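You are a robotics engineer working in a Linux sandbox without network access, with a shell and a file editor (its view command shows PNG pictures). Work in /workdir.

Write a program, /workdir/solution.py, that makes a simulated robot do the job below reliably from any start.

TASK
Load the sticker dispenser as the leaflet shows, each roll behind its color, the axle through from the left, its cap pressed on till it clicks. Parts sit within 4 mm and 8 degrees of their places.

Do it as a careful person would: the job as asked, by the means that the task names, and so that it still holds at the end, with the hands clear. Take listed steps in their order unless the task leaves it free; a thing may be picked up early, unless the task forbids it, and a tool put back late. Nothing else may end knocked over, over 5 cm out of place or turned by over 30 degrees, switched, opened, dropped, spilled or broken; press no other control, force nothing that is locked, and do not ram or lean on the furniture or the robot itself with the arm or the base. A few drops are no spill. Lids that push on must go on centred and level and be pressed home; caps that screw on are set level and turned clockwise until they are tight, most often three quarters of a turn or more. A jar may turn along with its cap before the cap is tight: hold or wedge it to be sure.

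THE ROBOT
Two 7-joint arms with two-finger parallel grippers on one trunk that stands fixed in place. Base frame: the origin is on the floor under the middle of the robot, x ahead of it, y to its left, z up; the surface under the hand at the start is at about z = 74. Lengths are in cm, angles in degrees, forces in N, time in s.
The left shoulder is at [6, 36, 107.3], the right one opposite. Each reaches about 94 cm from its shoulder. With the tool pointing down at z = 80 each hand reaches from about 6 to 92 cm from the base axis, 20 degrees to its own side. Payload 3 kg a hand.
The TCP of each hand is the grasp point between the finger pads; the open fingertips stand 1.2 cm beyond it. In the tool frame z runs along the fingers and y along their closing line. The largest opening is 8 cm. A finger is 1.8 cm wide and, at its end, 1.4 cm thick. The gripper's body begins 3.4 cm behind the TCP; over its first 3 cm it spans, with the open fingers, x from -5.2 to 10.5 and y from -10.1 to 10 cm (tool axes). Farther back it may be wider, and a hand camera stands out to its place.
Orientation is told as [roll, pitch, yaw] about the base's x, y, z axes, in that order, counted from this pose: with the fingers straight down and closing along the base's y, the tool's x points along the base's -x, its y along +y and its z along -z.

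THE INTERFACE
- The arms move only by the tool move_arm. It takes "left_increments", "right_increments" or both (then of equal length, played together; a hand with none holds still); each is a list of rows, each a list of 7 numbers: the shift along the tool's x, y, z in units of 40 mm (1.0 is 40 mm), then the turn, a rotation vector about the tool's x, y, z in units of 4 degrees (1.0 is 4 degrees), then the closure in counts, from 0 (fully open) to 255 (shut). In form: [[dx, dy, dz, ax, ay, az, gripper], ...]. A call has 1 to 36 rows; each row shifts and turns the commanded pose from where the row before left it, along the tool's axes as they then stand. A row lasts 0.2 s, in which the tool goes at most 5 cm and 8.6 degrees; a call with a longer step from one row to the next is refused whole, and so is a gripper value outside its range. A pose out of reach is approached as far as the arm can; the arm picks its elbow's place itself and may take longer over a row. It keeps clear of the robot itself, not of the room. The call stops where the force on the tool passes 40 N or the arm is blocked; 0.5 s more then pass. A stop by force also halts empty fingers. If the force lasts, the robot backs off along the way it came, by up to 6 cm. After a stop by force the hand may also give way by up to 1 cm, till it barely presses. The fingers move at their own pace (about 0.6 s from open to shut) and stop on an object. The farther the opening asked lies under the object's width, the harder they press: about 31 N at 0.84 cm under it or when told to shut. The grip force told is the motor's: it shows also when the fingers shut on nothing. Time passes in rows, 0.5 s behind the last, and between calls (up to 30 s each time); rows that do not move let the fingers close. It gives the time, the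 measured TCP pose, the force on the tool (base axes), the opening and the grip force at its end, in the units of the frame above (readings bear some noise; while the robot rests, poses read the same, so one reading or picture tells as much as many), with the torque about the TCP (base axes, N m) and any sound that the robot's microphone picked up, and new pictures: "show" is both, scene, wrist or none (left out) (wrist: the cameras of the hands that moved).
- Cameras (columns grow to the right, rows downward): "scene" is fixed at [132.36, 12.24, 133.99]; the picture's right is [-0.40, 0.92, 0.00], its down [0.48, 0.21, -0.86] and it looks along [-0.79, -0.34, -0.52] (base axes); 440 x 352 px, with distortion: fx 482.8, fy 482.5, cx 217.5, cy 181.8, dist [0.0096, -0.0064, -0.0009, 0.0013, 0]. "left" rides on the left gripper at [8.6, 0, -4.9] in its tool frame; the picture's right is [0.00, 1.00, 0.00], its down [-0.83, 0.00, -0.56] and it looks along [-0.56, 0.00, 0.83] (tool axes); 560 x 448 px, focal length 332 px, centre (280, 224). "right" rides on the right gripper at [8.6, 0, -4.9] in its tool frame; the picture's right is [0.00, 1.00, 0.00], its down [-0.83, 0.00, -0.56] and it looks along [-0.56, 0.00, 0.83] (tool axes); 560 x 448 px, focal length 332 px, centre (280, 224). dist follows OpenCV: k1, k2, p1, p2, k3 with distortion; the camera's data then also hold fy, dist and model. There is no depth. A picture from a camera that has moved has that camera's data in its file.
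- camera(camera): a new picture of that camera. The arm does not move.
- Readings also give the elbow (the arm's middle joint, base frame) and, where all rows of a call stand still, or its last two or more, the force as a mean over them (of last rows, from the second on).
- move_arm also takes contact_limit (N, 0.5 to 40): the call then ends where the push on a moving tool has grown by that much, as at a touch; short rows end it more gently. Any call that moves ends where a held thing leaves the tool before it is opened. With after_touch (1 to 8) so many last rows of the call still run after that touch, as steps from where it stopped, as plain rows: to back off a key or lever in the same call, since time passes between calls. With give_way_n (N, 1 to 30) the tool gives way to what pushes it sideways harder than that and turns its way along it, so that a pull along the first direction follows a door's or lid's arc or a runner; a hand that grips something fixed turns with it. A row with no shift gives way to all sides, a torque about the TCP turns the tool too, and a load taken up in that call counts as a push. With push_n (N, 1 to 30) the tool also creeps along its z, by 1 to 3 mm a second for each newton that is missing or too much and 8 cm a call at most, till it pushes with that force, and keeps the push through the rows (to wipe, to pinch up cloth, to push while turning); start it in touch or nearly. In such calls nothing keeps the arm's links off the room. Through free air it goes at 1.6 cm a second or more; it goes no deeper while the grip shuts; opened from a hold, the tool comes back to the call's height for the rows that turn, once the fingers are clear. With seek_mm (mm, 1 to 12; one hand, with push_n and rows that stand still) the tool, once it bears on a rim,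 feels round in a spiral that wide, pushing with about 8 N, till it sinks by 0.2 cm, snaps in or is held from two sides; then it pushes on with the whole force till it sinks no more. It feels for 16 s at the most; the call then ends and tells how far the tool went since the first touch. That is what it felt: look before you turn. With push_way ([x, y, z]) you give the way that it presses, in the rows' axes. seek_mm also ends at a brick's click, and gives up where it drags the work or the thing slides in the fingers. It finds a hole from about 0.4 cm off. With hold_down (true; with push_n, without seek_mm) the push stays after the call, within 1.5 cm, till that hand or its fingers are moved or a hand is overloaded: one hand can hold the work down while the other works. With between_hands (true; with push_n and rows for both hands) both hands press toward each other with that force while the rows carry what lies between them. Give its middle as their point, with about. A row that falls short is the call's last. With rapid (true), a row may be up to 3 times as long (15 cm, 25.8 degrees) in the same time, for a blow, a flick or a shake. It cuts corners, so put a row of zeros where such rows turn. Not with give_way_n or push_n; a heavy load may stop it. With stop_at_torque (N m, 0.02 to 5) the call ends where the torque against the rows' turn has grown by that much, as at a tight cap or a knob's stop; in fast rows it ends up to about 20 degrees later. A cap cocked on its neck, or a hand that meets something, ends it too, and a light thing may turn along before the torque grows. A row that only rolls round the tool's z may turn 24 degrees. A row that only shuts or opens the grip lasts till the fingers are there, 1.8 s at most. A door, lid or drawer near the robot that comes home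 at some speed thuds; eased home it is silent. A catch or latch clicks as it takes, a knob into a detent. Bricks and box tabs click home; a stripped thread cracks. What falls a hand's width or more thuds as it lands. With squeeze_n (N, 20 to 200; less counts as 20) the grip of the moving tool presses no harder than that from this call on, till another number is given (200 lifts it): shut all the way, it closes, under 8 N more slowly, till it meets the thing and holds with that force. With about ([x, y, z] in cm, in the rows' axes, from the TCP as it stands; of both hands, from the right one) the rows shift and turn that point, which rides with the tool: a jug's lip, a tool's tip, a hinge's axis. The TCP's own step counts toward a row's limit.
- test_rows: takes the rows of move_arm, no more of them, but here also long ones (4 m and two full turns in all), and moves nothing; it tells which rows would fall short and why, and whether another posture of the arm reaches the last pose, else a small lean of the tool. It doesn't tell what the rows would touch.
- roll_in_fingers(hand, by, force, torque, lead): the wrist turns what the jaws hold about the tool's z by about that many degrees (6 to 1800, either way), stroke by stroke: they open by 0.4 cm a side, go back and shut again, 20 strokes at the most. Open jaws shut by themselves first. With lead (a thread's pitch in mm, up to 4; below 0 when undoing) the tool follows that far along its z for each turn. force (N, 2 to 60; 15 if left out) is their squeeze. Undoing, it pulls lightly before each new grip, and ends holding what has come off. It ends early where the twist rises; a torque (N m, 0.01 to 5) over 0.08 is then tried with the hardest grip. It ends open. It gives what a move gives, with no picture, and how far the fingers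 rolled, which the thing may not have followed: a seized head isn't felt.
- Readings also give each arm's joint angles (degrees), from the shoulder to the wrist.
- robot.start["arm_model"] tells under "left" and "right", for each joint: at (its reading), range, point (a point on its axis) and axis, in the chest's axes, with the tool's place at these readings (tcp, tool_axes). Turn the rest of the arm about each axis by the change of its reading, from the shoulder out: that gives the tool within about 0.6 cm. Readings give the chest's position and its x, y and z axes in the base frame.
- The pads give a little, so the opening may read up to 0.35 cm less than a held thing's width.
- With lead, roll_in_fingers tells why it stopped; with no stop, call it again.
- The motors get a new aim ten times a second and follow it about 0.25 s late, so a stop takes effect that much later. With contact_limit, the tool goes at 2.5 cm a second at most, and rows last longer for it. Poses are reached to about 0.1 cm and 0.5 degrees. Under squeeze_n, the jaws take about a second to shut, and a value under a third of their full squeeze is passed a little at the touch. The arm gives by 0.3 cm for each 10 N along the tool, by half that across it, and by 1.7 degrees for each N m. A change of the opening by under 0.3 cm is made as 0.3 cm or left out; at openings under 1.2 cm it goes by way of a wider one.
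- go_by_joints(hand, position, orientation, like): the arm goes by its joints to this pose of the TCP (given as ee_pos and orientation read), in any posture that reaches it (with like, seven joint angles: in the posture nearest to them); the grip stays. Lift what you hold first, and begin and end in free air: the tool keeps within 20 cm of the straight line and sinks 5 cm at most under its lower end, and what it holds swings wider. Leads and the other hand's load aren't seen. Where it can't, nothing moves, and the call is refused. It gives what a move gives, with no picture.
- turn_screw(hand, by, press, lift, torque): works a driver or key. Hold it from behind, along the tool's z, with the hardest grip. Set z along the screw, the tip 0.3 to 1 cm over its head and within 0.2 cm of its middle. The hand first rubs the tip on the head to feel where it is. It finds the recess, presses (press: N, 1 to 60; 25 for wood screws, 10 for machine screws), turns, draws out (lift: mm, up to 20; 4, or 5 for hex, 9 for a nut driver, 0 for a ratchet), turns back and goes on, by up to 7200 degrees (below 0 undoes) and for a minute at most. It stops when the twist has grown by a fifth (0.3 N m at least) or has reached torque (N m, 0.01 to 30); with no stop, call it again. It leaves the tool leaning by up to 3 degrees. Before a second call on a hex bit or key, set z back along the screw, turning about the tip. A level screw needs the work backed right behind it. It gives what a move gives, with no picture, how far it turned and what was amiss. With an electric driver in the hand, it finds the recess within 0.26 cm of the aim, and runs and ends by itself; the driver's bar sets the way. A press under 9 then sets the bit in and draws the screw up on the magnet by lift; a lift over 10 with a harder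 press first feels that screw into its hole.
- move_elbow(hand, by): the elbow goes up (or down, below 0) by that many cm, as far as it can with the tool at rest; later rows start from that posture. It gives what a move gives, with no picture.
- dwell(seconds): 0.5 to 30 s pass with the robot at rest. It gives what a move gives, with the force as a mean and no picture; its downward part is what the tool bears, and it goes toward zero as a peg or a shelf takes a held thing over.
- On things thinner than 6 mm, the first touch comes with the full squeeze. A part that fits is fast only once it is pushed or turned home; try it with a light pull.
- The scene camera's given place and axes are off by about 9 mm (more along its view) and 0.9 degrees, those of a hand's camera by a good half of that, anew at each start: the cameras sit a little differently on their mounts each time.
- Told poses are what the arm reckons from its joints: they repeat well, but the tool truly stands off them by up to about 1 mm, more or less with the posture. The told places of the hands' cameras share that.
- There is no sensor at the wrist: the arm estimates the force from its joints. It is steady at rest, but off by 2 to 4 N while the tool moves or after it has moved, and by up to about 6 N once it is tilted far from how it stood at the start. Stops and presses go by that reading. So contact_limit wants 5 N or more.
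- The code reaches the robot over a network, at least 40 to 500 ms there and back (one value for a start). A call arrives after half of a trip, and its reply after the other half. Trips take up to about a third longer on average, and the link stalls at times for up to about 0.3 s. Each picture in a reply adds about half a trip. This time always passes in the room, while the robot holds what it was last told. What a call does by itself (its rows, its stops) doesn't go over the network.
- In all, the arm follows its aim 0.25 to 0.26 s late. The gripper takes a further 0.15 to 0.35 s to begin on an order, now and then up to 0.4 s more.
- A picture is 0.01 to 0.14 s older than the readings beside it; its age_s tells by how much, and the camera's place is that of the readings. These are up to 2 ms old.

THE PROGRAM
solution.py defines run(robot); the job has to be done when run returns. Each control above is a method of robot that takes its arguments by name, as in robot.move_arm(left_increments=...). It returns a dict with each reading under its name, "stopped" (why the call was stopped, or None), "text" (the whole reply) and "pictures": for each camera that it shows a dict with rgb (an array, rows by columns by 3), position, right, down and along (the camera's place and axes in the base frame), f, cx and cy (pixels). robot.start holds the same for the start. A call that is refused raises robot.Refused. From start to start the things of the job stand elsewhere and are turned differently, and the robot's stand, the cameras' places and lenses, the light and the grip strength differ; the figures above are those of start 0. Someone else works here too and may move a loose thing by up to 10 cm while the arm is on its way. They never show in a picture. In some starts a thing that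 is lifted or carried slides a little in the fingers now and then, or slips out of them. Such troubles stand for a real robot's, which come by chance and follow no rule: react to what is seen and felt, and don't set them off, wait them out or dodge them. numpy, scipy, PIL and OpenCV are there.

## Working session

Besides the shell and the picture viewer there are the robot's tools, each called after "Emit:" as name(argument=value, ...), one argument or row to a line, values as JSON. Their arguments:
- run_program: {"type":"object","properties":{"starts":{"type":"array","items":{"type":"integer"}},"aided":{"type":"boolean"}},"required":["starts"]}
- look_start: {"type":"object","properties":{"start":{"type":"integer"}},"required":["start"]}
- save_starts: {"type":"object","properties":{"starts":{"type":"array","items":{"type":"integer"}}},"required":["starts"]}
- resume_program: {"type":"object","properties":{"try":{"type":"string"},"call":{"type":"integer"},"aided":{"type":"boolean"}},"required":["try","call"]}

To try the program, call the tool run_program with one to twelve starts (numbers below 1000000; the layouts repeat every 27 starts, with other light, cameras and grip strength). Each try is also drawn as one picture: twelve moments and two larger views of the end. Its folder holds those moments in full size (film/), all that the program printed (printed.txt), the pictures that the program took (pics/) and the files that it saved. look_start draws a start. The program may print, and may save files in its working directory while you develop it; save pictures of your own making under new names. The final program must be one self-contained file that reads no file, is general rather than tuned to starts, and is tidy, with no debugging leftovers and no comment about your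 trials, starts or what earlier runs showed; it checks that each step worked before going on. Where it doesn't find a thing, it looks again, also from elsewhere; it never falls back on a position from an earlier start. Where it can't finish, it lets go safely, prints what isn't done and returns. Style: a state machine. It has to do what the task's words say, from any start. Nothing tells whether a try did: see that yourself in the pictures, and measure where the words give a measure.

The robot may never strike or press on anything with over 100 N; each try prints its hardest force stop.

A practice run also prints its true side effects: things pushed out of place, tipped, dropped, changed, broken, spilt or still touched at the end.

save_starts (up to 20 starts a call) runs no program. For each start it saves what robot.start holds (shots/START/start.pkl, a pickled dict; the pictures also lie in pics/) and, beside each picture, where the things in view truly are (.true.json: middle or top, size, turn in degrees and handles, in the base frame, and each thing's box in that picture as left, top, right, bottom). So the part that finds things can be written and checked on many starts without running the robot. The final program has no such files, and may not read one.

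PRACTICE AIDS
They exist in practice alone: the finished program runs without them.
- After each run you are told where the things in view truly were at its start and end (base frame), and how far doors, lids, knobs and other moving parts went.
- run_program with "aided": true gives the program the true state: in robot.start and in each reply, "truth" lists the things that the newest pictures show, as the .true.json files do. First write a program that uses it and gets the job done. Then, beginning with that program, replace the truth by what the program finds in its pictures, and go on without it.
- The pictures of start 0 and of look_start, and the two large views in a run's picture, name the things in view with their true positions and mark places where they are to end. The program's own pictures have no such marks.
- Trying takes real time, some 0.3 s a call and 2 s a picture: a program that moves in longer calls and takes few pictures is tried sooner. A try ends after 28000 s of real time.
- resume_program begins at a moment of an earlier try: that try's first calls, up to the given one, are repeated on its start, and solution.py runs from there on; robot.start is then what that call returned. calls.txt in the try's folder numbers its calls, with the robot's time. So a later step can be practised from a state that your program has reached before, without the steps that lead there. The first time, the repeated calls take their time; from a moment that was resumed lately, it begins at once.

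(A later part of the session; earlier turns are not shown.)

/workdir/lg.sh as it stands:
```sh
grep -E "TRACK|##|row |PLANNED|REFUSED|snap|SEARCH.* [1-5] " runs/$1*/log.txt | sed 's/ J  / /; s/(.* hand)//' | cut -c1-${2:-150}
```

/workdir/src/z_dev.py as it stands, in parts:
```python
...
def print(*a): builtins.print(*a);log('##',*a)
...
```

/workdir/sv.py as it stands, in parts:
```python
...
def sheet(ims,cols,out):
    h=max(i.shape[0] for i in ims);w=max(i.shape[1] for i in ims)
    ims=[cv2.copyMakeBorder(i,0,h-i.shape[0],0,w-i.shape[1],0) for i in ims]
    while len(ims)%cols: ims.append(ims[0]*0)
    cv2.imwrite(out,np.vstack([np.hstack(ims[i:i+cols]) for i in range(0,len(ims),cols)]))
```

```bash
cd /workdir; grep -A8 "TRACK 33" runs/018_start107/log.txt | cut -c1-140;  grep -A6 "TRACK 34" runs/018_start107/log.txt | cut -c1-140 | tail -6; grep "forearm" runs/018_start107/log.txt | head -1; ls runs/018_start107/film; grep -A6 "TRACK 33" runs/018_start104/log.txt | cut -c1-120;  sh lg.sh 018_start125 | tail -4; python -c "
import cv2,sv,glob
f=sorted(glob.glob('runs/018_start107/film/*'));sv.sheet([cv2.imread(f[-1]),cv2.imread(f[-2])],2,'v/b.png');print(cv2.imread('v/b.png').shape)"
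```

```text
TRACK 33 cap  0.44 moved 0.51 6.0 err [-0.29 -0.08 -0.4 ] yaw 34.8 tilt 90.0/0 
GRASP
  215 mo l 351.9 [68.36, -14.41, 79.93] F [-1.1, -1.4, -1.6] g 3.99 J   
  216 mo l 354.5 [68.4, -14.39, 75.49] F [0.2, -2.0, -0.9] g 3.99 J   
  217 mo l 355.5 [68.32, -14.46, 75.48] F [-0.4, 0.4, 0.7] g 3.99 J   
  218 mo l 356.6 [68.36, -14.5, 75.48] F [0.3, 0.5, 1.3] g 3.99 J   
  219 mo l 357.6 [68.35, -14.49, 75.48] F [-0.1, -1.7, 1.1] g 3.99 J   
  220 mo l 358.6 [68.34, -14.48, 75.48] F [1.3, -1.7, 2.8] g 3.99 J   
  221 mo l 360.0 [68.23, -14.46, 75.49] F [-2.3, 1.1, 4.0] g 2.21 J   
INSERT
  229 mo l 371.6 [77.4, -0.32, 81.08] F [-0.7, 0.1, 0.3] g 2.21 J   
  230 mo l 374.6 [77.61, -0.64, 76.48] F [0.8, 0.8, -0.9] g 2.21 J   
  231 mo l 376.2 [77.46, -0.25, 77.33] F [-0.1, -0.8, -2.2] g 2.21 J   
  232 mo l 377.3 [77.29, -0.46, 77.35] F [1.2, -0.3, -1.6] g 2.21 J   
  233 mo l 378.4 [77.38, -0.33, 77.37] F [0.3, -1.4, -1.5] g 2.21 J   
  260 mo l 413.2 [77.71, -0.47, 76.57] F [-0.7, 0.4, -0.9] g 2.21 J  row 4 (left hand): the arm was blocked (forearm on something outside)  
00_0s.png
01_23s.png
02_57s.png
03_83s.png
04_104s.png
05_127s.png
06_160s.png
07_190s.png
08_240s.png
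09_300s.png
10_350s.png
11_431s.png
TRACK 33 cap  0.45 moved 0.25 4.0 err [-0.06  0.02 -0.24] yaw 21.3 tilt 90.0/0 
GRASP
  199 mo l 379.7 [45.86, -5.43, 80.13] F [0.3, -0.2, -0.9] g 4.01 J   
  200 mo l 382.4 [45.9, -5.48, 75.67] F [1.7, 1.3, 0.0] g 4.01 J   
  201 mo l 384.1 [45.88, -5.48, 75.67] F [1.6, 1.4, 0.1] g 0.0 J   
## Setback in GRASP: the cap is not in the fingers
RECOVER
TRACK 42 guide bar held 0.30 moved 0.20 1.3 err [ 0.02  0.   -0.12] yaw -0.1 tilt 1.4/0 PRIOR err [-0.05  0.02 -0.3 ] yaw -0.1 tilt 0.2/0
TRACK 43 frame  0.19 moved 0.00 0.0 err [-0.05 -0.02 -0.07] yaw 0.1 tilt 0.1/0 
## Setback in CARRY: the dispenser is not where it was
## Not in place: guide bar
(400, 1280, 3)
```

View /workdir/v/b.png

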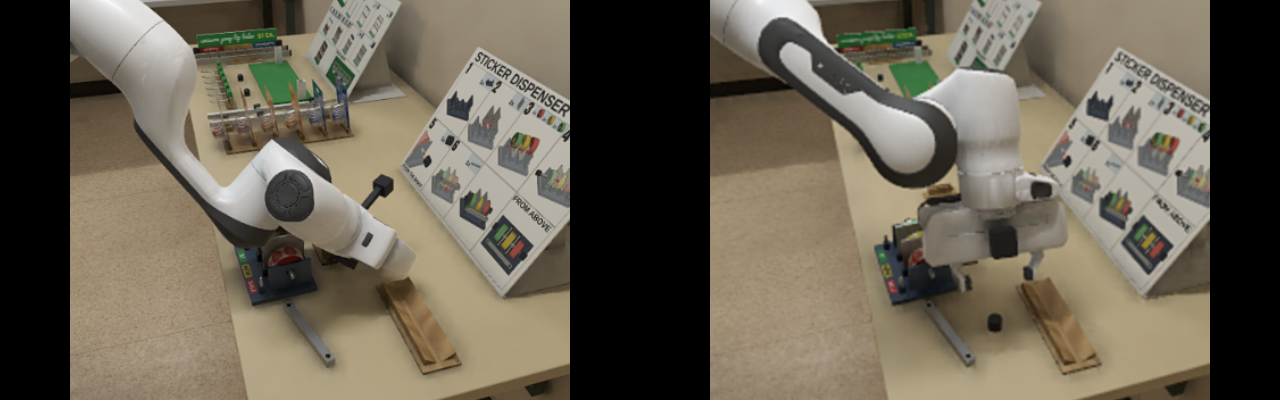

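```bash
cd /workdir; wc -l src/*.py; cat mk.sh; cat src/a_geom.py src/b_shapes.py
```

```text
  148 src/a_geom.py
  223 src/b_shapes.py
  243 src/c_vision.py
  215 src/d_bench.py
   27 src/e1.py
    9 src/e10.py
   19 src/e11.py
   49 src/e2.py
   37 src/e3.py
   38 src/e4.py
   35 src/e5.py
   23 src/e6.py
   19 src/e7.py
   22 src/e8.py
   17 src/e9.py
  190 src/e_plan.py
   80 src/f_hand.py
  253 src/g_job.py
   77 src/k0.py
    1 src/m0.py
   29 src/xl2.py
   51 src/xlib.py
   57 src/z_dev.py
 1862 total
cd /workdir; cat src/a_geom.py src/b_shapes.py src/c_vision.py src/d_bench.py src/e_plan.py src/f_hand.py src/g_job.py $([ "$1" = final ] || echo src/z_dev.py) > solution.py; python -c "import ast;ast.parse(open('solution.py').read())"
import collections
import enum
import functools
import itertools

import cv2
import numpy as np
from scipy import ndimage
from scipy.spatial.transform import Rotation

# Lengths are in cm, angles in degrees. A pose is a 4 x 4 matrix; most helpers take stacks of them.

X, Y, Z = AXES = np.eye(3)


def unit(v):
    return v / (np.linalg.norm(v, axis=-1, keepdims=True) + 1e-12)


def grid(*ranges):
    return np.stack(np.meshgrid(*ranges, indexing="ij"), -1).reshape(-1, len(ranges))


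def steps(reach, step):
    return np.arange(-round(reach / step), round(reach / step) + 1) * step


def shift(x=0.0, y=0.0, z=0.0):
    offset = np.stack(np.broadcast_arrays(x, y, z), -1)
    pose = np.tile(np.eye(4), offset.shape[:-1] + (1, 1))
    pose[..., :3, 3] = offset
    return pose


def turn(axis, angle):
    angle = np.radians(np.asarray(angle, float))[..., None, None]
    cross = np.zeros((4, 4))
    cross[:3, :3] = np.cross(AXES, axis)
    return np.eye(4) + np.sin(angle) * cross + (1 - np.cos(angle)) * (cross @ cross)


def twist(offset, rotvec):
    pose = shift(*offset)
    pose[:3, :3] = Rotation.from_rotvec(rotvec).as_matrix()
    return pose


def inverse(pose):
    return np.linalg.inv(pose)


def carry(pose, points):
    return np.insert(points, 3, 1, -1) @ np.swapaxes(pose[..., :3, :], -1, -2).copy()


def coordinates(pose, points):
    """Like carry for a single pose, but with x, y and z as three arrays."""
    return (pose[:3, :3] @ points.reshape(-1, 3).T + pose[:3, 3:]).reshape((3,) + points.shape[:-1])


def where(pose):
    return pose[..., :3, 3]


def rotvec(pose):
    return Rotation.from_matrix(pose[..., :3, :3]).as_rotvec()


def heading(pose):
    return np.degrees(np.arctan2(pose[..., 1, 0], pose[..., 0, 0]))


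def apart(a, b):
    """Distance and angle between two poses."""
    return np.linalg.norm(where(a) - where(b)), np.degrees(np.linalg.norm(rotvec(inverse(a) @ b)))


def between(a, b, count):
    """Poses along the straight way from a (left out) to b."""
    spin = rotvec(inverse(a) @ b)
    return np.array([shift(*(where(b) - where(a)) * t) @ a @ twist(0 * X, spin * t)
                     for t in np.arange(1, count + 1) / count])


FINGERS_DOWN = turn(Y, 180)


class Kinematics:
    """One arm's joints, from the model that the robot gives."""

    def __init__(self, start, side):
        model = start["arm_model"][side]
        self.chest = shift(*start["chest position"])
        self.chest[:3, :3] = np.transpose(start["chest axes"])
        self.axes = unit(np.array(model["axis"]))
        self.points = np.array(model["point"])
        self.at = np.array(model["at"])
        self.low, self.high = np.transpose(model["range"])
        self.tool = shift(*model["tcp"])
        self.tool[:3, :3] = Rotation.from_matrix(np.transpose(model["tool_axes"])).as_matrix()
        self.shoulder = carry(self.chest, self.points[:1])[0]

    def forward(self, joints):
        """The tool's pose, and a point on and the direction of each joint's axis."""
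        link, points, axes = np.tile(self.chest, joints.shape[:-1] + (1, 1)), [], []
        for j, (axis, point) in enumerate(zip(self.axes, self.points)):
            points.append(link[..., :3, :3] @ point + where(link))
            axes.append(link[..., :3, :3] @ axis)
            step = turn(axis, joints[..., j] - self.at[j])
            step[..., :3, 3] = point - step[..., :3, :3] @ point
            link = link @ step
        return link @ self.tool, np.stack(points, -2), np.stack(axes, -2)

    def step(self, joints, goal, free=np.ones(7)):
        """The least change of the free joints that brings the tool toward goal, and the miss before it."""
        tool, points, axes = self.forward(joints)
        swing = 0.5 * np.cross(tool[..., :3, :3], goal[..., :3, :3], axis=-2).sum(-1)
        miss = np.concatenate([(where(goal) - where(tool)) / 30, swing], -1)
        slope = np.concatenate([np.cross(axes, where(tool)[..., None, :] - points) / 30, axes], -1) * free[:, None]
        normal = np.swapaxes(slope, -1, -2) @ slope + 1e-4 * np.eye(6)
        change = np.degrees(slope @ np.linalg.solve(normal, miss[..., None]))[..., 0]
        change /= np.maximum(1, abs(change).max(-1, keepdims=True) / 25)
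        return joints + change, 30 * np.linalg.norm(miss, axis=-1)

    def solve(self, goals):
        """Joints that reach the goals with the elbow straight above the arm; NaN where there are none."""
        reach = where(goals) - 20 * goals[..., :3, 2] - self.shoulder
        stretch = np.clip((np.linalg.norm(reach, axis=-1) - 40) / 40, 0, 1)
        joints = np.array([0, 0, 0, 140, 0, 45, -45]) + stretch[..., None] * [0, 50, 0, -70, 0, 10, 0]
        joints[..., 0] = np.degrees(np.arctan2(reach[..., 1], reach[..., 0])) * np.sign(self.axes[0, 2])
        tool, _, axes = self.forward(joints)
        local = inverse(tool) @ goals
        roll = np.degrees(np.arctan2(local[..., 1, 0] - local[..., 0, 1], local[..., 0, 0] + local[..., 1, 1]))
        joints[..., 6] += roll * np.sign((axes[..., 6, :] * tool[..., :3, 2]).sum(-1))
        for _ in range(12):
            joints, miss = self.step(joints, goals, np.arange(7) != 2)
        middle = (self.low[6] + self.high[6]) / 2
        joints[..., 6] = (joints[..., 6] - middle + 180) % 360 - 180 + middle
        return np.where(miss[..., None] < 0.05, joints, np.nan)

    def follow(self, joints, poses):
        """The joints through which the arm passes when its tool is led through poses."""
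        path = []
        for goal in poses:
            for _ in range(4):
                joints, miss = self.step(joints, goal)
            path.append(np.where(miss[..., None] < 0.1, joints, np.nan))


class Solids:
    """Blocks and rods: a pose and half sizes for each. A rod lies along its own x."""

    def __init__(self, poses=(), halves=(), rods=()):
        self.poses = np.reshape(poses, (-1, 4, 4))
        self.halves = np.reshape(halves, (-1, 3))
        self.rods = np.array(rods, bool)

    def __add__(self, other):
        return Solids(np.r_[self.poses, other.poses], np.r_[self.halves, other.halves], np.r_[self.rods, other.rods])

    def at(self, pose):
        return Solids(pose @ self.poses, self.halves, self.rods)

    def __getitem__(self, chosen):
        return Solids(self.poses[chosen], self.halves[chosen], self.rods[chosen])

    def around(self, a, b, radius):
        """The solids that may come within radius of the line from a to b."""
        offsets, way = where(self.poses) - a, b - a
        offsets = offsets - np.clip(offsets @ way / (way @ way + 1e-9), 0, 1)[:, None] * way
        return self[np.linalg.norm(offsets, axis=1) < radius + np.linalg.norm(self.halves, axis=1)]

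    def distance(self, points):
        """How far each point lies outside the nearest solid; below 0 inside."""
        least = np.full(points.shape[:-1], np.inf)
        for back, half, rod in zip(inverse(self.poses), self.halves, self.rods):
            x, y, z = abs(coordinates(back, points))
            over = [x - half[0], np.hypot(y, z) - half[1]] if rod else [x - half[0], y - half[1], z - half[2]]
            outside = np.sqrt(sum(np.maximum(side, 0) ** 2 for side in over))
            least = np.minimum(least, outside + np.minimum(np.maximum.reduce(over), 0))
        return least

    def hide(self, points, eye):
        """Which points lie behind a solid, seen from the eye."""
        hidden = np.zeros(points.shape[:-1], bool)
        for back, half, rod in zip(inverse(self.poses), self.halves - 0.02, self.rods):
            start = coordinates(back, points)
            ray = coordinates(back, eye + np.zeros(points.shape[:-2] + (3,)))[..., None] - start + 1e-9
            enter, leave = 0, 1
            for k in range(1 if rod else 3):
                middle, spread = -start[k] / ray[k], half[k] / abs(ray[k])
                enter, leave = np.maximum(enter, middle - spread), np.minimum(leave, middle + spread)
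            if rod:
                square = ray[1] ** 2 + ray[2] ** 2
                middle = -(start[1] * ray[1] + start[2] * ray[2]) / square
                spread = np.sqrt(np.maximum(middle ** 2 - (start[1] ** 2 + start[2] ** 2 - half[1] ** 2) / square, 0))
                enter, leave = np.maximum(enter, middle - spread), np.minimum(leave, middle + spread)
            hidden |= leave > enter
        return hidden


def block(x, y, z):
    """The block that fills three ranges."""
    ends = np.array([x, y, z], float)
    return Solids(shift(*ends.mean(1)), np.ptp(ends, axis=1) / 2, [False])


def span(half, middle=0.0):
    return middle - half, middle + half


ALONG_Z = turn(Y, -90)


class Shape:
    """What a thing looks like: its solids, points along its edges, and patches of known colour."""

    def __init__(self, step=0.5):
        self.step, self.solids = step, Solids()
        self.points, self.tangents = np.zeros((2, 0, 3))
        self.outlined, self.patches = [], []

    def line(self, a, b):
        way = np.subtract(b, a)
        count = max(2, round(np.linalg.norm(way) / self.step))
        self.points = np.r_[self.points, a + np.linspace(0, 1, count + 2)[1:-1, None] * way]
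        self.tangents = np.r_[self.tangents, np.tile(unit(way), (count, 1))]

    def rectangle(self, x, y, z):
        corners = [(x[0], y[0], z), (x[1], y[0], z), (x[1], y[1], z), (x[0], y[1], z)]
        for k in range(4):
            self.line(corners[k - 1], corners[k])

    def ring(self, pose, radius, count=14):
        around = pose @ turn(X, np.arange(count) * 360 / count)
        self.points = np.r_[self.points, where(around) + radius * around[:, :3, 1]]
        self.tangents = np.r_[self.tangents, around[:, :3, 2]]

    def box(self, x, y, z, foot=True):
        self.solids += block(x, y, z)
        for level in z if foot else z[1:]:
            self.rectangle(x, y, level)
        for corner in itertools.product(x, y):
            self.line((*corner, z[0]), (*corner, z[1]))

    def rod(self, pose, x, radius, rims=14):
        self.solids += Solids(pose @ shift(np.mean(x)), (np.ptp(x) / 2, radius, radius), [True])
        self.outlined.append((pose, np.linspace(*x, max(3, round(np.ptp(x) / self.step)) + 2)[1:-1], radius))
        for end in x if rims else ():
            self.ring(pose @ shift(end), radius, rims)

    def patch(self, tint, x, y, z, pose=shift()):
        self.patches.append((tint, carry(pose, grid(*map(np.atleast_1d, (x, y, z))))))

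    @property
    def radius(self):
        return np.linalg.norm(self.points, axis=1).mean()

    def edges(self, eye):
        """Points and directions of the edges, with the outlines that the rods show to the eye."""
        lead = eye.shape[:-1] + (1, 1)
        points, tangents = [np.tile(self.points, lead)], [self.tangents]
        for pose, stations, radius in self.outlined:
            axis, ray = pose[:3, 0], eye - where(pose)
            ray = ray - (ray @ axis)[..., None] * axis
            lean = np.minimum(radius / np.linalg.norm(ray, axis=-1, keepdims=True), 1)
            for side in (-1, 1):
                out = lean * unit(ray) + side * np.sqrt(1 - lean ** 2) * np.cross(axis, unit(ray))
                points.append(where(pose) + radius * out[..., None, :] + stations[:, None] * axis)
                tangents.append(np.tile(axis, (len(stations), 1)))
        return np.concatenate(points, -2), np.concatenate(tangents)


# The dispenser's axes: x along the axle from the left to the right, y to the back, z up from the table.
# Each part's own axes are those that it has when it is in its place.
AXLE_Y, AXLE_Z, WALL_X, SLOT_X, PIN_X, PIN_Y = 1.4, 4.4, 6.05, 2.017, 5.8, -3.42
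BAYS = {"green": -4.04, "yellow": 0.0, "red": 4.04}


def frame_shape():
    shape = Shape()
    shape.box(span(7.5), span(5.5), (0, 1.18), foot=False)
    shape.patch("blue", (0, -4, 4), (1.4, -3, 4.6), 1.5)
    shape.patch("table", span(9), span(7), 0)
    for side in (-1, 1):
        shape.box((side * 5.545, side * WALL_X), span(3.51, 1.41), (1.18, 6))
        shape.ring(shift(side * 5.545, AXLE_Y, AXLE_Z), 0.6)
        shape.ring(shift(side * WALL_X, AXLE_Y, AXLE_Z), 0.7)
        shape.box(span(0.54, side * SLOT_X), span(3.85, 1.41), (1.18, 2.8), foot=False)
        shape.rectangle(span(0.374, side * SLOT_X), span(3.71, 1.41), 2.8)
        post = shift(side * PIN_X, PIN_Y) @ ALONG_Z
        shape.rod(post, (1.18, 2.6), 0.59, rims=10)
        shape.rod(post, (2.6, 4.0), 0.28, rims=0)
        shape.ring(post @ shift(4.3), 0.18, 6)
        shape.solids += block(span(5.5), (AXLE_Y + side * 2.2, AXLE_Y + side * 2.43), (1.18, 2.4))
    for tint, x in BAYS.items():
        shape.rectangle(span(1.68, x), span(0.63, -4.714), 1.18)
        shape.patch(tint, span(1.35, x), span(0.3, -4.714), 1.18)
        for y in span(2.43, AXLE_Y):
            shape.line((x - 1.3, y, 2.58), (x + 1.3, y, 2.58))
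    return shape


def plate_shape():
    shape = Shape()
    shape.box(span(0.2), span(3.5), span(3.7))
    for x in span(0.2):
        shape.ring(shift(x, 0, -0.5), 0.65)
    shape.patch("grey", 0, (0, -2.7, 2.7), (1.2, 2.6))
    shape.patch("pale", 0, (0, -1.5, 1.5, -3, 3), 3.65)
    return shape


def roll_shape(tint):
    shape = Shape()
    shape.rod(shift(), span(1.25), 2.8, rims=28)
    for x in span(1.25):
        shape.ring(shift(x), 1.25)
    shape.patch(tint, (0, -0.8, 0.8), (0, -1.5, 1.5), (0, -1.5, 1.5))
    return shape


def axle_shape():
    shape = Shape(0.7)
    shape.rod(shift(), (-7.58, -5.83), 1.1)
    shape.rod(shift(), (-5.83, 6.9), 0.5, rims=0)
    shape.patch("metal", (-4, -2, 0, 2, 4, 6), 0, 0)
    shape.patch("black", (-6.7, -6.3, -7.1), span(0.5), 0)
    return shape


def cap_shape():
    shape = Shape(0.4)
    shape.rod(shift(), span(1.0), 1.1, rims=20)
    shape.patch("black", (0, -0.5, 0.5), span(0.5), span(0.5))
    shape.patch("table", 0, span(2), span(2))
    return shape


def bar_shape():
    shape = Shape(0.7)
    shape.box(span(6.6), span(0.7), span(0.7))
    for x, z in itertools.product(span(PIN_X), span(0.7)):
        shape.ring(shift(x, 0, z) @ ALONG_Z, 0.33, 10)
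    shape.patch("metal", (0, -1.6, 1.6, -3.2, 3.2, -4.8, 4.8), 0, 0)
    shape.patch("table", (-7, 0, 7), span(2.2), 0)
    return shape


def leaflet_shape():
    """The leaflet, from the middle of its foot; it leans back toward +y."""
    shape, board = Shape(1.5), shift(0, 0, 0.45) @ turn(X, 60)
    for x in (-21, -10.1, 0, 10.1, 21):
        shape.line(*carry(board, np.array([(x, 1, 0), (x, 25, 0)])))
    for y in (0, 13.7, 30.1):
        shape.line(*carry(board, np.array([(-21, y, 0), (21, y, 0)])))
    for x in (0, -19.5, 19.5):
        shape.patch("pale", span(0.5, x), (1.5, 12.5), 0, board)
    shape.patch("table", steps(18, 9), -1.5, 0)
    for x in span(24):
        shape.patch("table", x, (1, 3, 5), 0)
    shape.solids = block(span(21), (0, 30.1), (-0.5, 0)).at(board) + block(span(20), (9, 19), (0, 14))
    return shape


def table_edge_shape():
    shape = Shape(1.2)
    shape.line((-30, 0, 0), (30, 0, 0))
    shape.patch("table", steps(25, 5), 1, 0)
    return shape
```

```bash
cd /workdir; cat src/c_vision.py
```

```text
MOUNT = shift(8.6, 0, -4.9) @ turn(Y, -34.26) @ turn(Z, 90)
# Colours as log(red / green), log(blue / green) and log(green), counted from the table's: middle and spread.
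TINTS = {"table": ((0, 0, 0), (0.03, 0.05, 0.4)), "black": ((-0.07, 0.17, -1.4), (0.08, 0.12, 0.55)),
         "blue": ((-0.21, 0.38, -0.9), (0.08, 0.12, 0.45)), "pale": ((-0.08, 0.17, 0.1), (0.06, 0.07, 0.5)),
         "metal": ((-0.07, 0.16, -0.1), (0.06, 0.09, 0.5)),
         "grey": ((-0.02, 0.08, -0.3), (0.05, 0.08, 0.25)), "green": ((-0.7, -0.45, -0.5), (0.35, 0.35, 1)),
         "red": ((0.8, 0.1, -0.9), (0.4, 0.25, 1)), "yellow": ((0.03, -1.0, 0), (0.12, 0.45, 1))}
DIRECTIONS = 8


def pad_shape(gap):
    """The two fingers at an opening, with the edges of their dark pads that the hand's camera sees."""
    shape = Shape(0.12)
    for side in (1, -1):
        for a, b in (((0.6, 0.25, 1.027), (0.6, 0.8, 1.027)), ((0.9, 0.892, -0.55), (0.9, 0.869, 0.8)),
                     ((0.85, 0.768, -0.728), (-0.65, 0.761, -0.728)), ((-0.72, 0.25, -0.758), (-0.72, 0.7, -0.758))):
            shape.line(*((np.array([a, b]) + [0, gap / 2, 0]) * [1, side, 1]))
        shape.patch("black", (0.7, -0.5), side * (gap / 2 + np.array([0.1, 0.6])), (-0.55, 0.75))
    return shape


def finger_blocks(gap):
    return sum((block(span(0.9), (side * gap / 2, side * (gap / 2 + 1.37)), (-0.75, 1.15))
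                + block(span(1.0), (side * (gap / 2 + 0.8), side * (gap / 2 + 2.5)), (-3.6, -0.9))
                for side in (-1, 1)), Solids())


class Body:
    """A pose to be fitted: on the table, or riding with a hand's tool. It strays from home by about slack."""

    def __init__(self, shape, pose, slack, hand=None):
        self.shape, self.pose, self.home, self.hand = shape, pose, pose, hand
        self.slack = np.r_[slack[:3], np.radians(slack[3:])]
        self.support = 0.0

    def placed(self, view, poses=None):
        poses = self.pose if poses is None else poses
        return view.tool @ poses if self.hand else poses

    def strayed(self):
        return np.r_[where(self.pose) - where(self.home), rotvec(self.pose @ inverse(self.home))]

    def slope(self, view, points, pull):
        """How the edge points move across their edges in the picture as this pose shifts and turns."""
        axes = view.tool[:3, :3] if self.hand else AXES
        return np.c_[pull @ axes, np.cross(points - where(self.placed(view)), pull) @ axes]

    def nudge(self, change):
        self.pose = twist(where(self.pose) + change[:3], change[3:]) @ shift(*-where(self.pose)) @ self.pose


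class View:
    """A picture of a hand's camera."""

    def __init__(self, hand, picture, gap):
        told = shift(*picture["position"])
        told[:3, :3] = Rotation.from_matrix(np.c_[picture["right"], picture["down"], picture["along"]]).as_matrix()
        self.hand, self.tool, self.gap = hand, told @ inverse(MOUNT), gap
        self.focal, self.centre = picture["f"], np.array([picture["cx"], picture["cy"]]) - 0.5
        self.rgb = picture["rgb"].astype(np.float32) / 255
        self.size = np.array(self.rgb.shape[1::-1])
        self.whole = np.pad(np.ones(self.size[::-1] - 12, np.uint8), 6)
        root = np.sqrt(self.rgb + 0.01)
        light = root @ np.float32([0.3, 0.55, 0.15])
        channels = np.dstack([light, 0.7 * (root[..., 0] - root[..., 1]), 0.7 * (light - root[..., 2])])
        self.image = cv2.GaussianBlur(channels, (0, 0), 0.6)
        logs = np.log(cv2.blur(self.rgb, (3, 3)) + 0.02)
        self.colours = np.dstack([logs[..., 0] - logs[..., 1], logs[..., 2] - logs[..., 1], logs[..., 1]])

    @property
    def camera(self):
        return self.hand.mount.placed(self)

    def project(self, points):
        x, y, z = coordinates(inverse(self.camera), points)
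        scale = self.focal / np.maximum(z, 1e-3)
        return np.stack([x * scale + self.centre[0], y * scale + self.centre[1]], -1)

    def past_fingers(self):
        mask = self.whole.copy()
        fingers = finger_blocks(self.gap).at(self.tool)
        for corners in carry(fingers.poses, grid(*[span(1)] * 3) * (fingers.halves[:, None] + 0.05)):
            cv2.fillConvexPoly(mask, cv2.convexHull(self.project(corners).astype(np.int32)), 0)
        return mask

    def shows(self, pixels, shape=None):
        """Which pixels lie inside the picture and, unless the shape is the pads', clear of the fingers."""
        return self.read(self.whole if shape is PADS else self.past_fingers, pixels) > 0

    def read(self, layers, pixels):
        columns, rows = (np.clip(pixels[..., k] + 0.5, 0, self.size[k] - 1).astype(int) for k in (0, 1))
        return layers[rows, columns]

    def tinted(self, tint):
        """How well each pixel goes with a colour, from 0 to 1."""
        middle, spread = np.array(TINTS[tint])
        scaled = cv2.transform(self.colours, np.c_[np.diag(1 / spread), -(self.hand.table_colour + middle) / spread])
        return np.exp(cv2.transform(scaled ** 2, np.full((1, 3), -0.5)))

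    def lines(self):
        """For each pixel and direction, how plainly an edge across that direction runs nearby."""
        dx, dy = (cv2.Sobel(self.image, -1, *order, scale=1 / 8) for order in ((1, 0), (0, 1)))
        power = (dx ** 2 + dy ** 2).sum(-1) + 1e-9
        layers = []
        for angle in np.arange(DIRECTIONS, dtype=np.float32) * np.pi / DIRECTIONS:
            share = ((dx * np.cos(angle) + dy * np.sin(angle)) ** 2).sum(-1) / power
            layer = cv2.blur(share ** 8 * power / (power + 0.012 ** 2), (3, 3))
            layers.append(cv2.GaussianBlur(cv2.dilate(layer, np.ones((3, 3))), (0, 0), 1.5))
        return np.dstack(layers) - 0.7 * np.mean(layers, 0)[..., None]

    def edges(self, shape, poses, screens, every=1):
        """A shape's edge points, their pixels, the directions across the edges, and which are in sight."""
        eye = where(inverse(poses) @ self.camera)
        local, tangents = (part[..., ::every, :] for part in shape.edges(eye))
        points = carry(poses, local)
        pixels = self.project(points)
        along = self.project(carry(poses, local + 0.01 * tangents)) - pixels
        middle = points.reshape(-1, 3).mean(0)
        screens = screens.around(middle, where(self.camera), np.linalg.norm(points - middle, axis=-1).max())
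        seen = self.shows(pixels, shape) & ~shape.solids.hide(local, eye) & ~screens.hide(points, where(self.camera))
        return points, pixels, unit(along[..., ::-1] * [1, -1]), seen

    def nearest_edges(self, pixels, normals, reach):
        """How far along each normal the picture has an edge, and how plain that edge is (0 to 1)."""
        steps = np.arange(-reach - 1, reach + 1.01, 0.5)
        profile = 0
        for aside in (-1.5, -0.5, 0.5, 1.5):
            at = (pixels + aside * normals[:, ::-1] * [1, -1])[:, None] + steps[:, None] * normals[:, None]
            profile += cv2.remap(self.image, at.astype(np.float32), None, cv2.INTER_CUBIC,
                                 borderMode=cv2.BORDER_REPLICATE) / 4
        slope, steps = np.linalg.norm(profile[:, 2:] - profile[:, :-2], axis=2), steps[2:-2]
        before, here, after = slope[:, :-2], slope[:, 1:-1], slope[:, 2:]
        merit = ((here > before) & (here >= after) & (here > 0.008)) * np.sqrt(np.minimum(here, 0.1))
        merit = merit * np.exp(-0.5 * (steps / (0.6 * reach)) ** 2)
        best = np.arange(len(merit)), merit.argmax(1)
        offsets = steps[best[1]] + (before - after)[best] / (4 * np.minimum((before - 2 * here + after)[best], -1e-9))
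        found = merit[best] > 0
        return np.where(found, offsets, 0), found * np.minimum(here[best] / 0.04, 1)


def fit(sightings, free, reaches=(6, 4, 3, 2, 2, 1.5)):
    """Moves the free bodies till the edges of each sighting (view, body, screens) lie on those in its picture."""
    for body in free:
        body.support = 0.0
    for reach in reaches:
        slopes, offsets, weights, owners = [], [], [], []
        for view, body, screens in sightings:
            points, pixels, normals, seen = view.edges(body.shape, body.placed(view), screens)
            if seen.sum() < 4:
                continue
            points, pixels, normals = points[seen], pixels[seen], normals[seen]
            offset, weight = view.nearest_edges(pixels, normals, reach)
            pull = np.stack([((view.project(points + 1e-4 * axis) - pixels) * normals).sum(1) / 1e-4
                             for axis in AXES], 1)
            slopes.append(np.hstack([((other is body) - (other is view.hand.mount)) * other.slope(view, points, pull)
                                     for other in free]))
            offsets.append(offset)
            weights.append(weight)
            owners += [body] * len(offset)
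        if not slopes:
            return
        slope, offset, weight = map(np.concatenate, (slopes, offsets, weights))
        firmness = np.concatenate([body.slack for body in free]) ** -2
        strayed = np.concatenate([body.strayed() for body in free])
        miss = offset
        for _ in range(5):
            trust = weight / (1 + (miss / (0.3 * reach)) ** 2)
            change = np.linalg.solve(slope.T * trust @ slope + np.diag(firmness),
                                     slope.T @ (trust * offset) - firmness * strayed)
            miss = offset - slope @ change
        for body, part in zip(free, change.reshape(-1, 6)):
            body.nudge(part)
    for body in set(owners):
        own = np.array([owner is body for owner in owners])
        hits = np.minimum(2 * weight, 1) * np.exp(-(1.5 * miss / reach) ** 2)
        body.support = hits[own].sum() / (own.sum() + 0.15 * len(body.shape.points))


def colour_marks(body, poses, views):
    """For each pose, how well the pictures show the body's colours where they should be."""
    marks = []
    for tint, spots in body.shape.patches:
        if tint == "table" and body.hand:
            continue
        total, count, points = 0.1 * len(spots), 0.3 * len(spots), carry(poses, spots)
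        for view in views:
            pixels = view.project(carry(view.tool, points) if body.hand else points)
            shown = view.shows(pixels, body.shape)
            total = total + (view.read(view.tinted(tint), pixels) * shown).sum(-1)
            count = count + shown.sum(-1)
        marks.append(np.log(total / count))
    return np.exp(np.mean(marks, 0))


def edge_marks(body, poses, views):
    """For each pose, how well the pictures show the body's edges where they should be."""
    total, count = 0, 0
    for view in views:
        _, pixels, normals, seen = view.edges(body.shape, body.placed(view, poses), Solids(),
                                              1 + len(body.shape.points) // 150)
        direction = np.rint(np.arctan2(normals[..., 1], normals[..., 0]) / np.pi * DIRECTIONS).astype(int)
        marks = np.take_along_axis(view.read(view.lines, pixels), direction[..., None] % DIRECTIONS, -1)[..., 0]
        total, count = total + (marks * seen).sum(-1), count + seen.sum(-1)
    return total / (count + 0.15 * seen.shape[-1])


def best_of(body, poses, views, screens, tries=3, reaches=(6, 4, 3, 2, 2, 1.5)):
    """Gives the body the best of many poses, fitted to the edges. Returns a mark for it, from 0 to 1."""
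    colour = colour_marks(body, poses, views)
    likely = np.argsort(-colour)[:800]
    poses = poses[likely]
    marks = edge_marks(body, poses, views) + 0.5 * colour[likely]
    spots, results = carry(poses, np.vstack([spots for _, spots in body.shape.patches])), []
    for _ in range(tries):
        best = marks.argmax()
        marks[np.linalg.norm(spots[:, :, None] - spots[best], axis=-1).min(-1).max(-1) < 0.3 + body.shape.radius / 8] = -1
        body.pose = body.home = poses[best]
        fit([(view, body, screens) for view in views], [body], reaches)
        results.append((body.support * np.sqrt(colour_marks(body, body.pose, views)), body.pose, body.home))
    mark, body.pose, body.home = max(results, key=lambda result: result[0])
    return mark


def resting_poses(shape, rest, spots, views, screens, step):
    """Poses worth a closer look for a shape that rests on the table at one of the spots."""
    places = spots + where(rest)
    total, count = 0, 0.3
    for view in views:
        pixels = view.project(places)
        seen = view.shows(pixels) & ~screens.hide(places, where(view.camera))
        total = total + seen * view.read(cv2.dilate(view.tinted(shape.patches[0][0]), np.ones((7, 7))), pixels)
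        count = count + seen
    marks = total / count * (screens.distance(places) > 0.8)
    likely = np.argsort(-marks)[:np.clip((marks > 0.6 * marks.max()).sum(), 1, 1500)]
    count = int(2 * np.pi * shape.radius / step)
    return (shift(*spots[likely].T)[:, None] @ turn(Z, np.arange(count) * 360 / count) @ rest).reshape(-1, 4, 4)


PADS = pad_shape(8)
```

```bash
cd /workdir; cat src/d_bench.py
```

```text
ON_TABLE = (1.0, 1.0, 0.08, 0.15, 0.15, 10)
IN_FINGERS = (0.5, 0.04, 0.5, 0.4, 8, 0.4)
FOUND = 0.2
TRUNK = (block((-40, 18), span(50), (0, 76)) + block((-40, 5), span(10), (0, 150))
         + Solids(shift(6, span(36), 60) @ ALONG_Z, [(55, 8, 8)] * 2, [True] * 2))

# A tool pose in a part's axes, the width that the fingers find there, and the opening with which they come.
Grasp = collections.namedtuple("Grasp", "pose width opening cost")
# How a part is put somewhere: its seat there, the offsets from the seat by which it comes, the opening to let go.
Placing = collections.namedtuple("Placing", "grasps seat way play backing", defaults=[None])
# How the other hand takes the thrust meanwhile: ways of its tool in the dispenser's axes, and its opening.
Backing = collections.namedtuple("Backing", "ways opening")


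def pointing(x, y, z, yaw=0, tilt=0):
    """A tool pose. At yaw 0 its camera is on the -x side; tilt swings the fingers toward the camera's side."""
    return shift(x, y, z) @ turn(Z, yaw) @ turn(Y, tilt) @ FINGERS_DOWN


HALF_TURN = turn(Z, [0, 180])
SPINS = turn(X, np.arange(0, 360, 15))


class Thing(Body):
    """Something on the bench. rests: how it may stand on the table, the way that it is laid out first."""

    def __init__(self, name, shape, rests=(shift(),)):
        super().__init__(shape, None, ON_TABLE)
        self.name, self.rests = name, rests


class Part(Thing):
    """likeness: the turns that leave it as it is. turning: how it is turned over where it lies wrong for fitting."""

    def __init__(self, name, shape, rests, likeness, fitting, turning=None):
        super().__init__(name, shape, rests)
        self.likeness, self.fitting, self.turning, self.seated = likeness.reshape(-1, 4, 4), fitting, turning, False


def way(*offsets):
    return shift(*np.transpose(offsets))


def backing_at(x, opening):
    """The fingertips come down outside of a point on the axle's line and move in against it."""
    tools = [pointing(0, 0, -0.3, yaw, tilt) @ shift(-0.9 if yaw else 0.9, 0, -1.15)
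             for yaw, tilt in ((0, -30), (0, -15), (180, 20), (0, -2), (180, 3), (180, 40))]
    point = shift(x, AXLE_Y, AXLE_Z) @ turn(Z, 180 * (x > 0))
    return Backing(np.array([point @ way((-1.5, 0, 9), (-1.5, 0, 0), (0, 0, 0)) @ tool for tool in tools]), opening)


def frame_part():
    by_cradle = [Grasp(pointing(0, AXLE_Y, 2.6, yaw, tilt), 4.86, 6.4, abs(tilt) / 10)
                 for yaw in (0, 180) for tilt in (0, -10, 10)]
    by_ribs = [Grasp(pointing(0, AXLE_Y, 3.0, yaw, tilt), 5.04, 5.7, 1 + abs(tilt) / 10)
               for yaw in (-90, 90) for tilt in (0, -8, 8)]
    return Part("frame", frame_shape(), [shift()], shift(),
                Placing(by_cradle + by_ribs, shift(), way((0, 0, 11), (0, 0, 0)), 5.9))


def plate_part(name, x):
    grasps = [Grasp(pointing(0, 0, 2.5, yaw, tilt), 7.0, 8, abs(tilt - 5) / 20)
              for yaw in (0, 180) for tilt in (5, -10, 20, 32)]
    return Part(name, plate_shape(), [shift(0, 0, 4.3)], HALF_TURN,
                Placing(grasps, shift(x, AXLE_Y, 4.9), way((0, 0, 9), (0, 0, 2.3), (0, 0, 0)), 7.9))


def roll_part(tint):
    grasps = [Grasp(pointing(0, 0, 0.65, yaw), 5.55, 7.2, 0) for yaw in (0, 180)]
    return Part(tint + " roll", roll_shape(tint), [shift(0, 0, 3.7), shift(0, 0, 2.8), shift(0, 0, 1.25) @ ALONG_Z],
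                HALF_TURN[:, None] @ SPINS,
                Placing(grasps, shift(BAYS[tint], AXLE_Y, 4.35), way((0, 0, 8), (0, 0, 0.42)), 6.6))


def axle_part():
    grasps = [Grasp(pointing(-7.05, 0, 0.35, yaw, tilt), 2.15, 3.8, cost)
              for yaw, tilt, cost in ((180, 9, 0), (180, 18, 0.3), (180, 1, 0.5), (0, 0, 1))]
    return Part("axle", axle_shape(), [shift(0, 0, 2.28), shift(0, 0, 0.8) @ turn(Y, 2.7)], SPINS,
                Placing(grasps, shift(-0.22, AXLE_Y, AXLE_Z),
                        way((0, 0, 10), (-15.5, 0, 7), (-15.5, 0, 0), (0, 0, 0)), 3.4, backing_at(WALL_X + 0.1, 3)))


def cap_part():
    lying = [Grasp(pointing(0.55, 0, 0.55, yaw, tilt), 2.15, 3.8, cost)
             for yaw, tilt, cost in ((180, -15, 0), (0, 15, 0), (180, -2, 0.3), (0, 2, 0.3))]
    standing = [Grasp(pointing(0.7, 0, 0, 0, 68), 2.15, 4, 0)]
    return Part("cap", cap_shape(), [shift(0, 0, 1) @ ALONG_Z, shift(0, 0, 1.1)], SPINS,
                Placing(lying, shift(WALL_X + 1, AXLE_Y, AXLE_Z), way((2.5, 0, 7), (2.5, 0, 0), (0, 0, 0)), 3.4,
                        backing_at(-7.8, 0)),
                Placing(standing, shift(), way((0, 0, 7), (0, 0, 1.55)) @ turn(Y, -24), 3.0))


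def bar_part():
    grasps = [Grasp(turn(Z, yaw) @ pointing(x, 0, 1.25, 0, tilt), 1.35, 3.4, cost)
              for yaw in (0, 180) for x, tilt, cost in ((0, 0, 0), (4, 10, 1), (4, 22, 1.2))]
    return Part("guide bar", bar_shape(), [shift(0, 0, 0.7)], HALF_TURN[:, None] @ turn(X, [0, 180]),
                Placing(grasps, shift(0, PIN_Y, 3.3), way((0, 0, 8), (0, 0, 2.1), (0, 0, 1.2)), 1.75))


class Bench:
    """What is known of the table and the things on it."""

    def __init__(self):
        self.level = 74.0
        self.frame, self.leaflet = frame_part(), Thing("leaflet", leaflet_shape())
        self.plates = [plate_part("left plate", -SLOT_X), plate_part("right plate", SLOT_X)]
        self.rolls = [roll_part(tint) for tint in BAYS]
        self.axle, self.cap, self.bar = axle_part(), cap_part(), bar_part()
        self.parts = [*self.plates, *self.rolls, self.axle, self.cap, self.bar]
        self.in_order = [self.frame, *self.parts]
        self.things = [self.frame, self.leaflet, *self.rolls, *self.plates, self.axle, self.cap, self.bar]
        self.holders = self.bounds = self.drops = Solids()

    @property
    def dispenser(self):
        return [self.frame] + [part for part in self.parts if part.seated]

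    def solids(self, *left_out):
        for part in self.dispenser[1:]:
            part.pose = None if self.frame.pose is None else self.frame.pose @ part.fitting.seat
        return sum((thing.shape.solids.at(thing.pose) for thing in self.things
                    if thing.pose is not None and not thing.hand and thing not in left_out), self.holders)

    def obstacles(self, *left_out):
        return self.solids(*left_out) + self.bounds + TRUNK + block(span(200), span(200), (0, self.level))

    def on_table(self, middle, yaw):
        return shift(middle[0], middle[1], self.level) @ turn(Z, yaw)

    def search(self, thing, views, rests, middle=(65, -5), reach=50):
        """Looks for a thing in the pictures, within reach of a point of the table."""
        step = 1.0 if thing is self.leaflet else 0.6
        spots = grid(steps(reach, step), steps(reach, step), [0]) + [middle[0], middle[1], self.level]
        spots = spots[(self.bounds + self.drops).distance(spots) > 0]
        screens, results = self.solids(thing), []
        for rest in rests:
            poses = resting_poses(thing.shape, rest, spots, views, screens, step)
            results.append((best_of(thing, poses, views, screens, tries=4), thing.pose, thing.home))
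        mark, pose, thing.home = max(results, key=lambda result: result[0])
        thing.pose = pose if mark > FOUND else None
        return mark

    def track(self, thing, view):
        """Finds a thing anew near where it was. Tells whether it is there."""
        if thing.hand:
            tries = grid(steps(1.2, 0.15), steps(1.2, 0.15), steps(18, 3))
            poses = shift(tries[:, 0], 0, tries[:, 1]) @ turn(Y, tries[:, 2]) @ thing.pose
        else:
            tries = grid(steps(0.75, 0.25), steps(0.75, 0.25), steps(6, 2))
            poses = shift(*(where(thing.pose) + tries * [1, 1, 0]).T) @ turn(Z, tries[:, 2])
            poses = poses @ shift(*-where(thing.pose)) @ thing.pose
        held = view.hand.load
        screens = self.solids(thing)
        if held not in (None, thing):
            screens += held.shape.solids.at(held.placed(view))
        before = thing.pose, thing.home
        mark = best_of(thing, poses, [view], screens, tries=2, reaches=(12, 8, 6, 4, 3, 3) if thing.hand else (7, 5, 3, 2, 2, 2))
        if mark < FOUND:
            thing.pose, thing.home = before
        return mark

    def lay_out(self, views):
        """Works out the stand and the tray from the parts in them, and how far the job's share of the bench goes."""
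        stand, tray = (np.mean([where(part.pose) for part in parts], 0) for parts in (self.plates, self.rolls))
        yaw = heading(self.plates[0].pose)
        self.row = self.on_table(stand, yaw + 180 * round((heading(self.leaflet.pose) - yaw) / 180))
        self.holders = (block(span(3.5), span(3.5), (0, 0.5)) + block(span(3), span(2.7), (0, 1.9))).at(self.row)
        self.holders += block(span(9), span(3), (0, 1.96)).at(self.on_table(tray, yaw))
        (tray_x, _, _), (_, back, _) = carry(inverse(self.row), np.array([tray, where(self.leaflet.pose)]))
        onward = -np.sign(tray_x)
        wall = block(span(150), (back + 20, back + 60), (-80, 150))
        self.bounds = (wall + block((21 * onward, 90 * onward), span(60), (-1, 30))).at(self.row)
        edge = Thing("table edge", table_edge_shape())
        best_of(edge, self.row @ shift(tray_x / 2, np.arange(-45, -6, 0.2)), views, self.solids())
        front = where(inverse(self.row) @ edge.pose)[1]
        self.drops = (block(span(150), (front - 90, front), span(30)) + block(span(150), (back + 4, back + 90), span(30))
                      + block((tray_x - 11 * onward, tray_x - 90 * onward), span(90), span(30))).at(self.row)

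    def add_cradle(self):
        cradle = block(span(5.5), span(1.5), (0, 0.5)) + block(span(4.5), span(1.0), (0, 1.7))
        self.holders += cradle.at(self.on_table(where(self.axle.pose), heading(self.axle.pose)))


def calibrate_on_fingers(hand, views):
    """Finds how a hand's camera really sits from where it sees the open fingers."""
    hand.table_colour = np.median([view.colours[::4, ::4] for view in views], axis=(0, 1, 2))
    pads = Body(PADS, shift(), (0.5, 0.5, 0.5, 0.01, 0.01, 0.01), hand)
    offsets = grid(steps(1.5, 0.08), steps(1.5, 0.08), steps(2.7, 0.15)) @ MOUNT[:3, :3].T
    mark = best_of(pads, shift(*offsets.T), views, Solids(), tries=1)
    hand.mount.pose = inverse(pads.pose) @ MOUNT
    return mark


def calibrate(bench, views, reaches):
    """Fits the cameras' mounts and the things found so far to all the pictures at once."""
    hands = {view.hand: Body(PADS, shift(), ON_TABLE, view.hand) for view in views}
    things = [thing for thing in bench.things if thing.pose is not None and thing is not bench.leaflet]
    sightings = [(view, hands[view.hand], Solids()) for view in views if view.gap > 7.9]
    sightings += [(view, thing, bench.solids(thing)) for view in views for thing in things]
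    for thing in things:
        thing.slack[2] = 0.5
    fit(sightings, [hand.mount for hand in hands] + things, reaches)
    for thing in things:
        thing.slack[2] = ON_TABLE[2]
    bench.level = np.median([where(thing.pose)[2] - where(thing.rests[0])[2] for thing in things])
    around = carry(bench.frame.pose, grid(steps(14, 1), steps(12, 1), [0]))
    for hand in hands:
        colours = []
        for view in views:
            pixels = view.project(around)
            bare = view.shows(pixels) & ~bench.solids().hide(around, where(view.camera)) & (view.hand is hand)
            colours.append(view.read(view.colours, pixels[bare]))
        hand.table_colour = np.median(np.concatenate(colours), 0)
```

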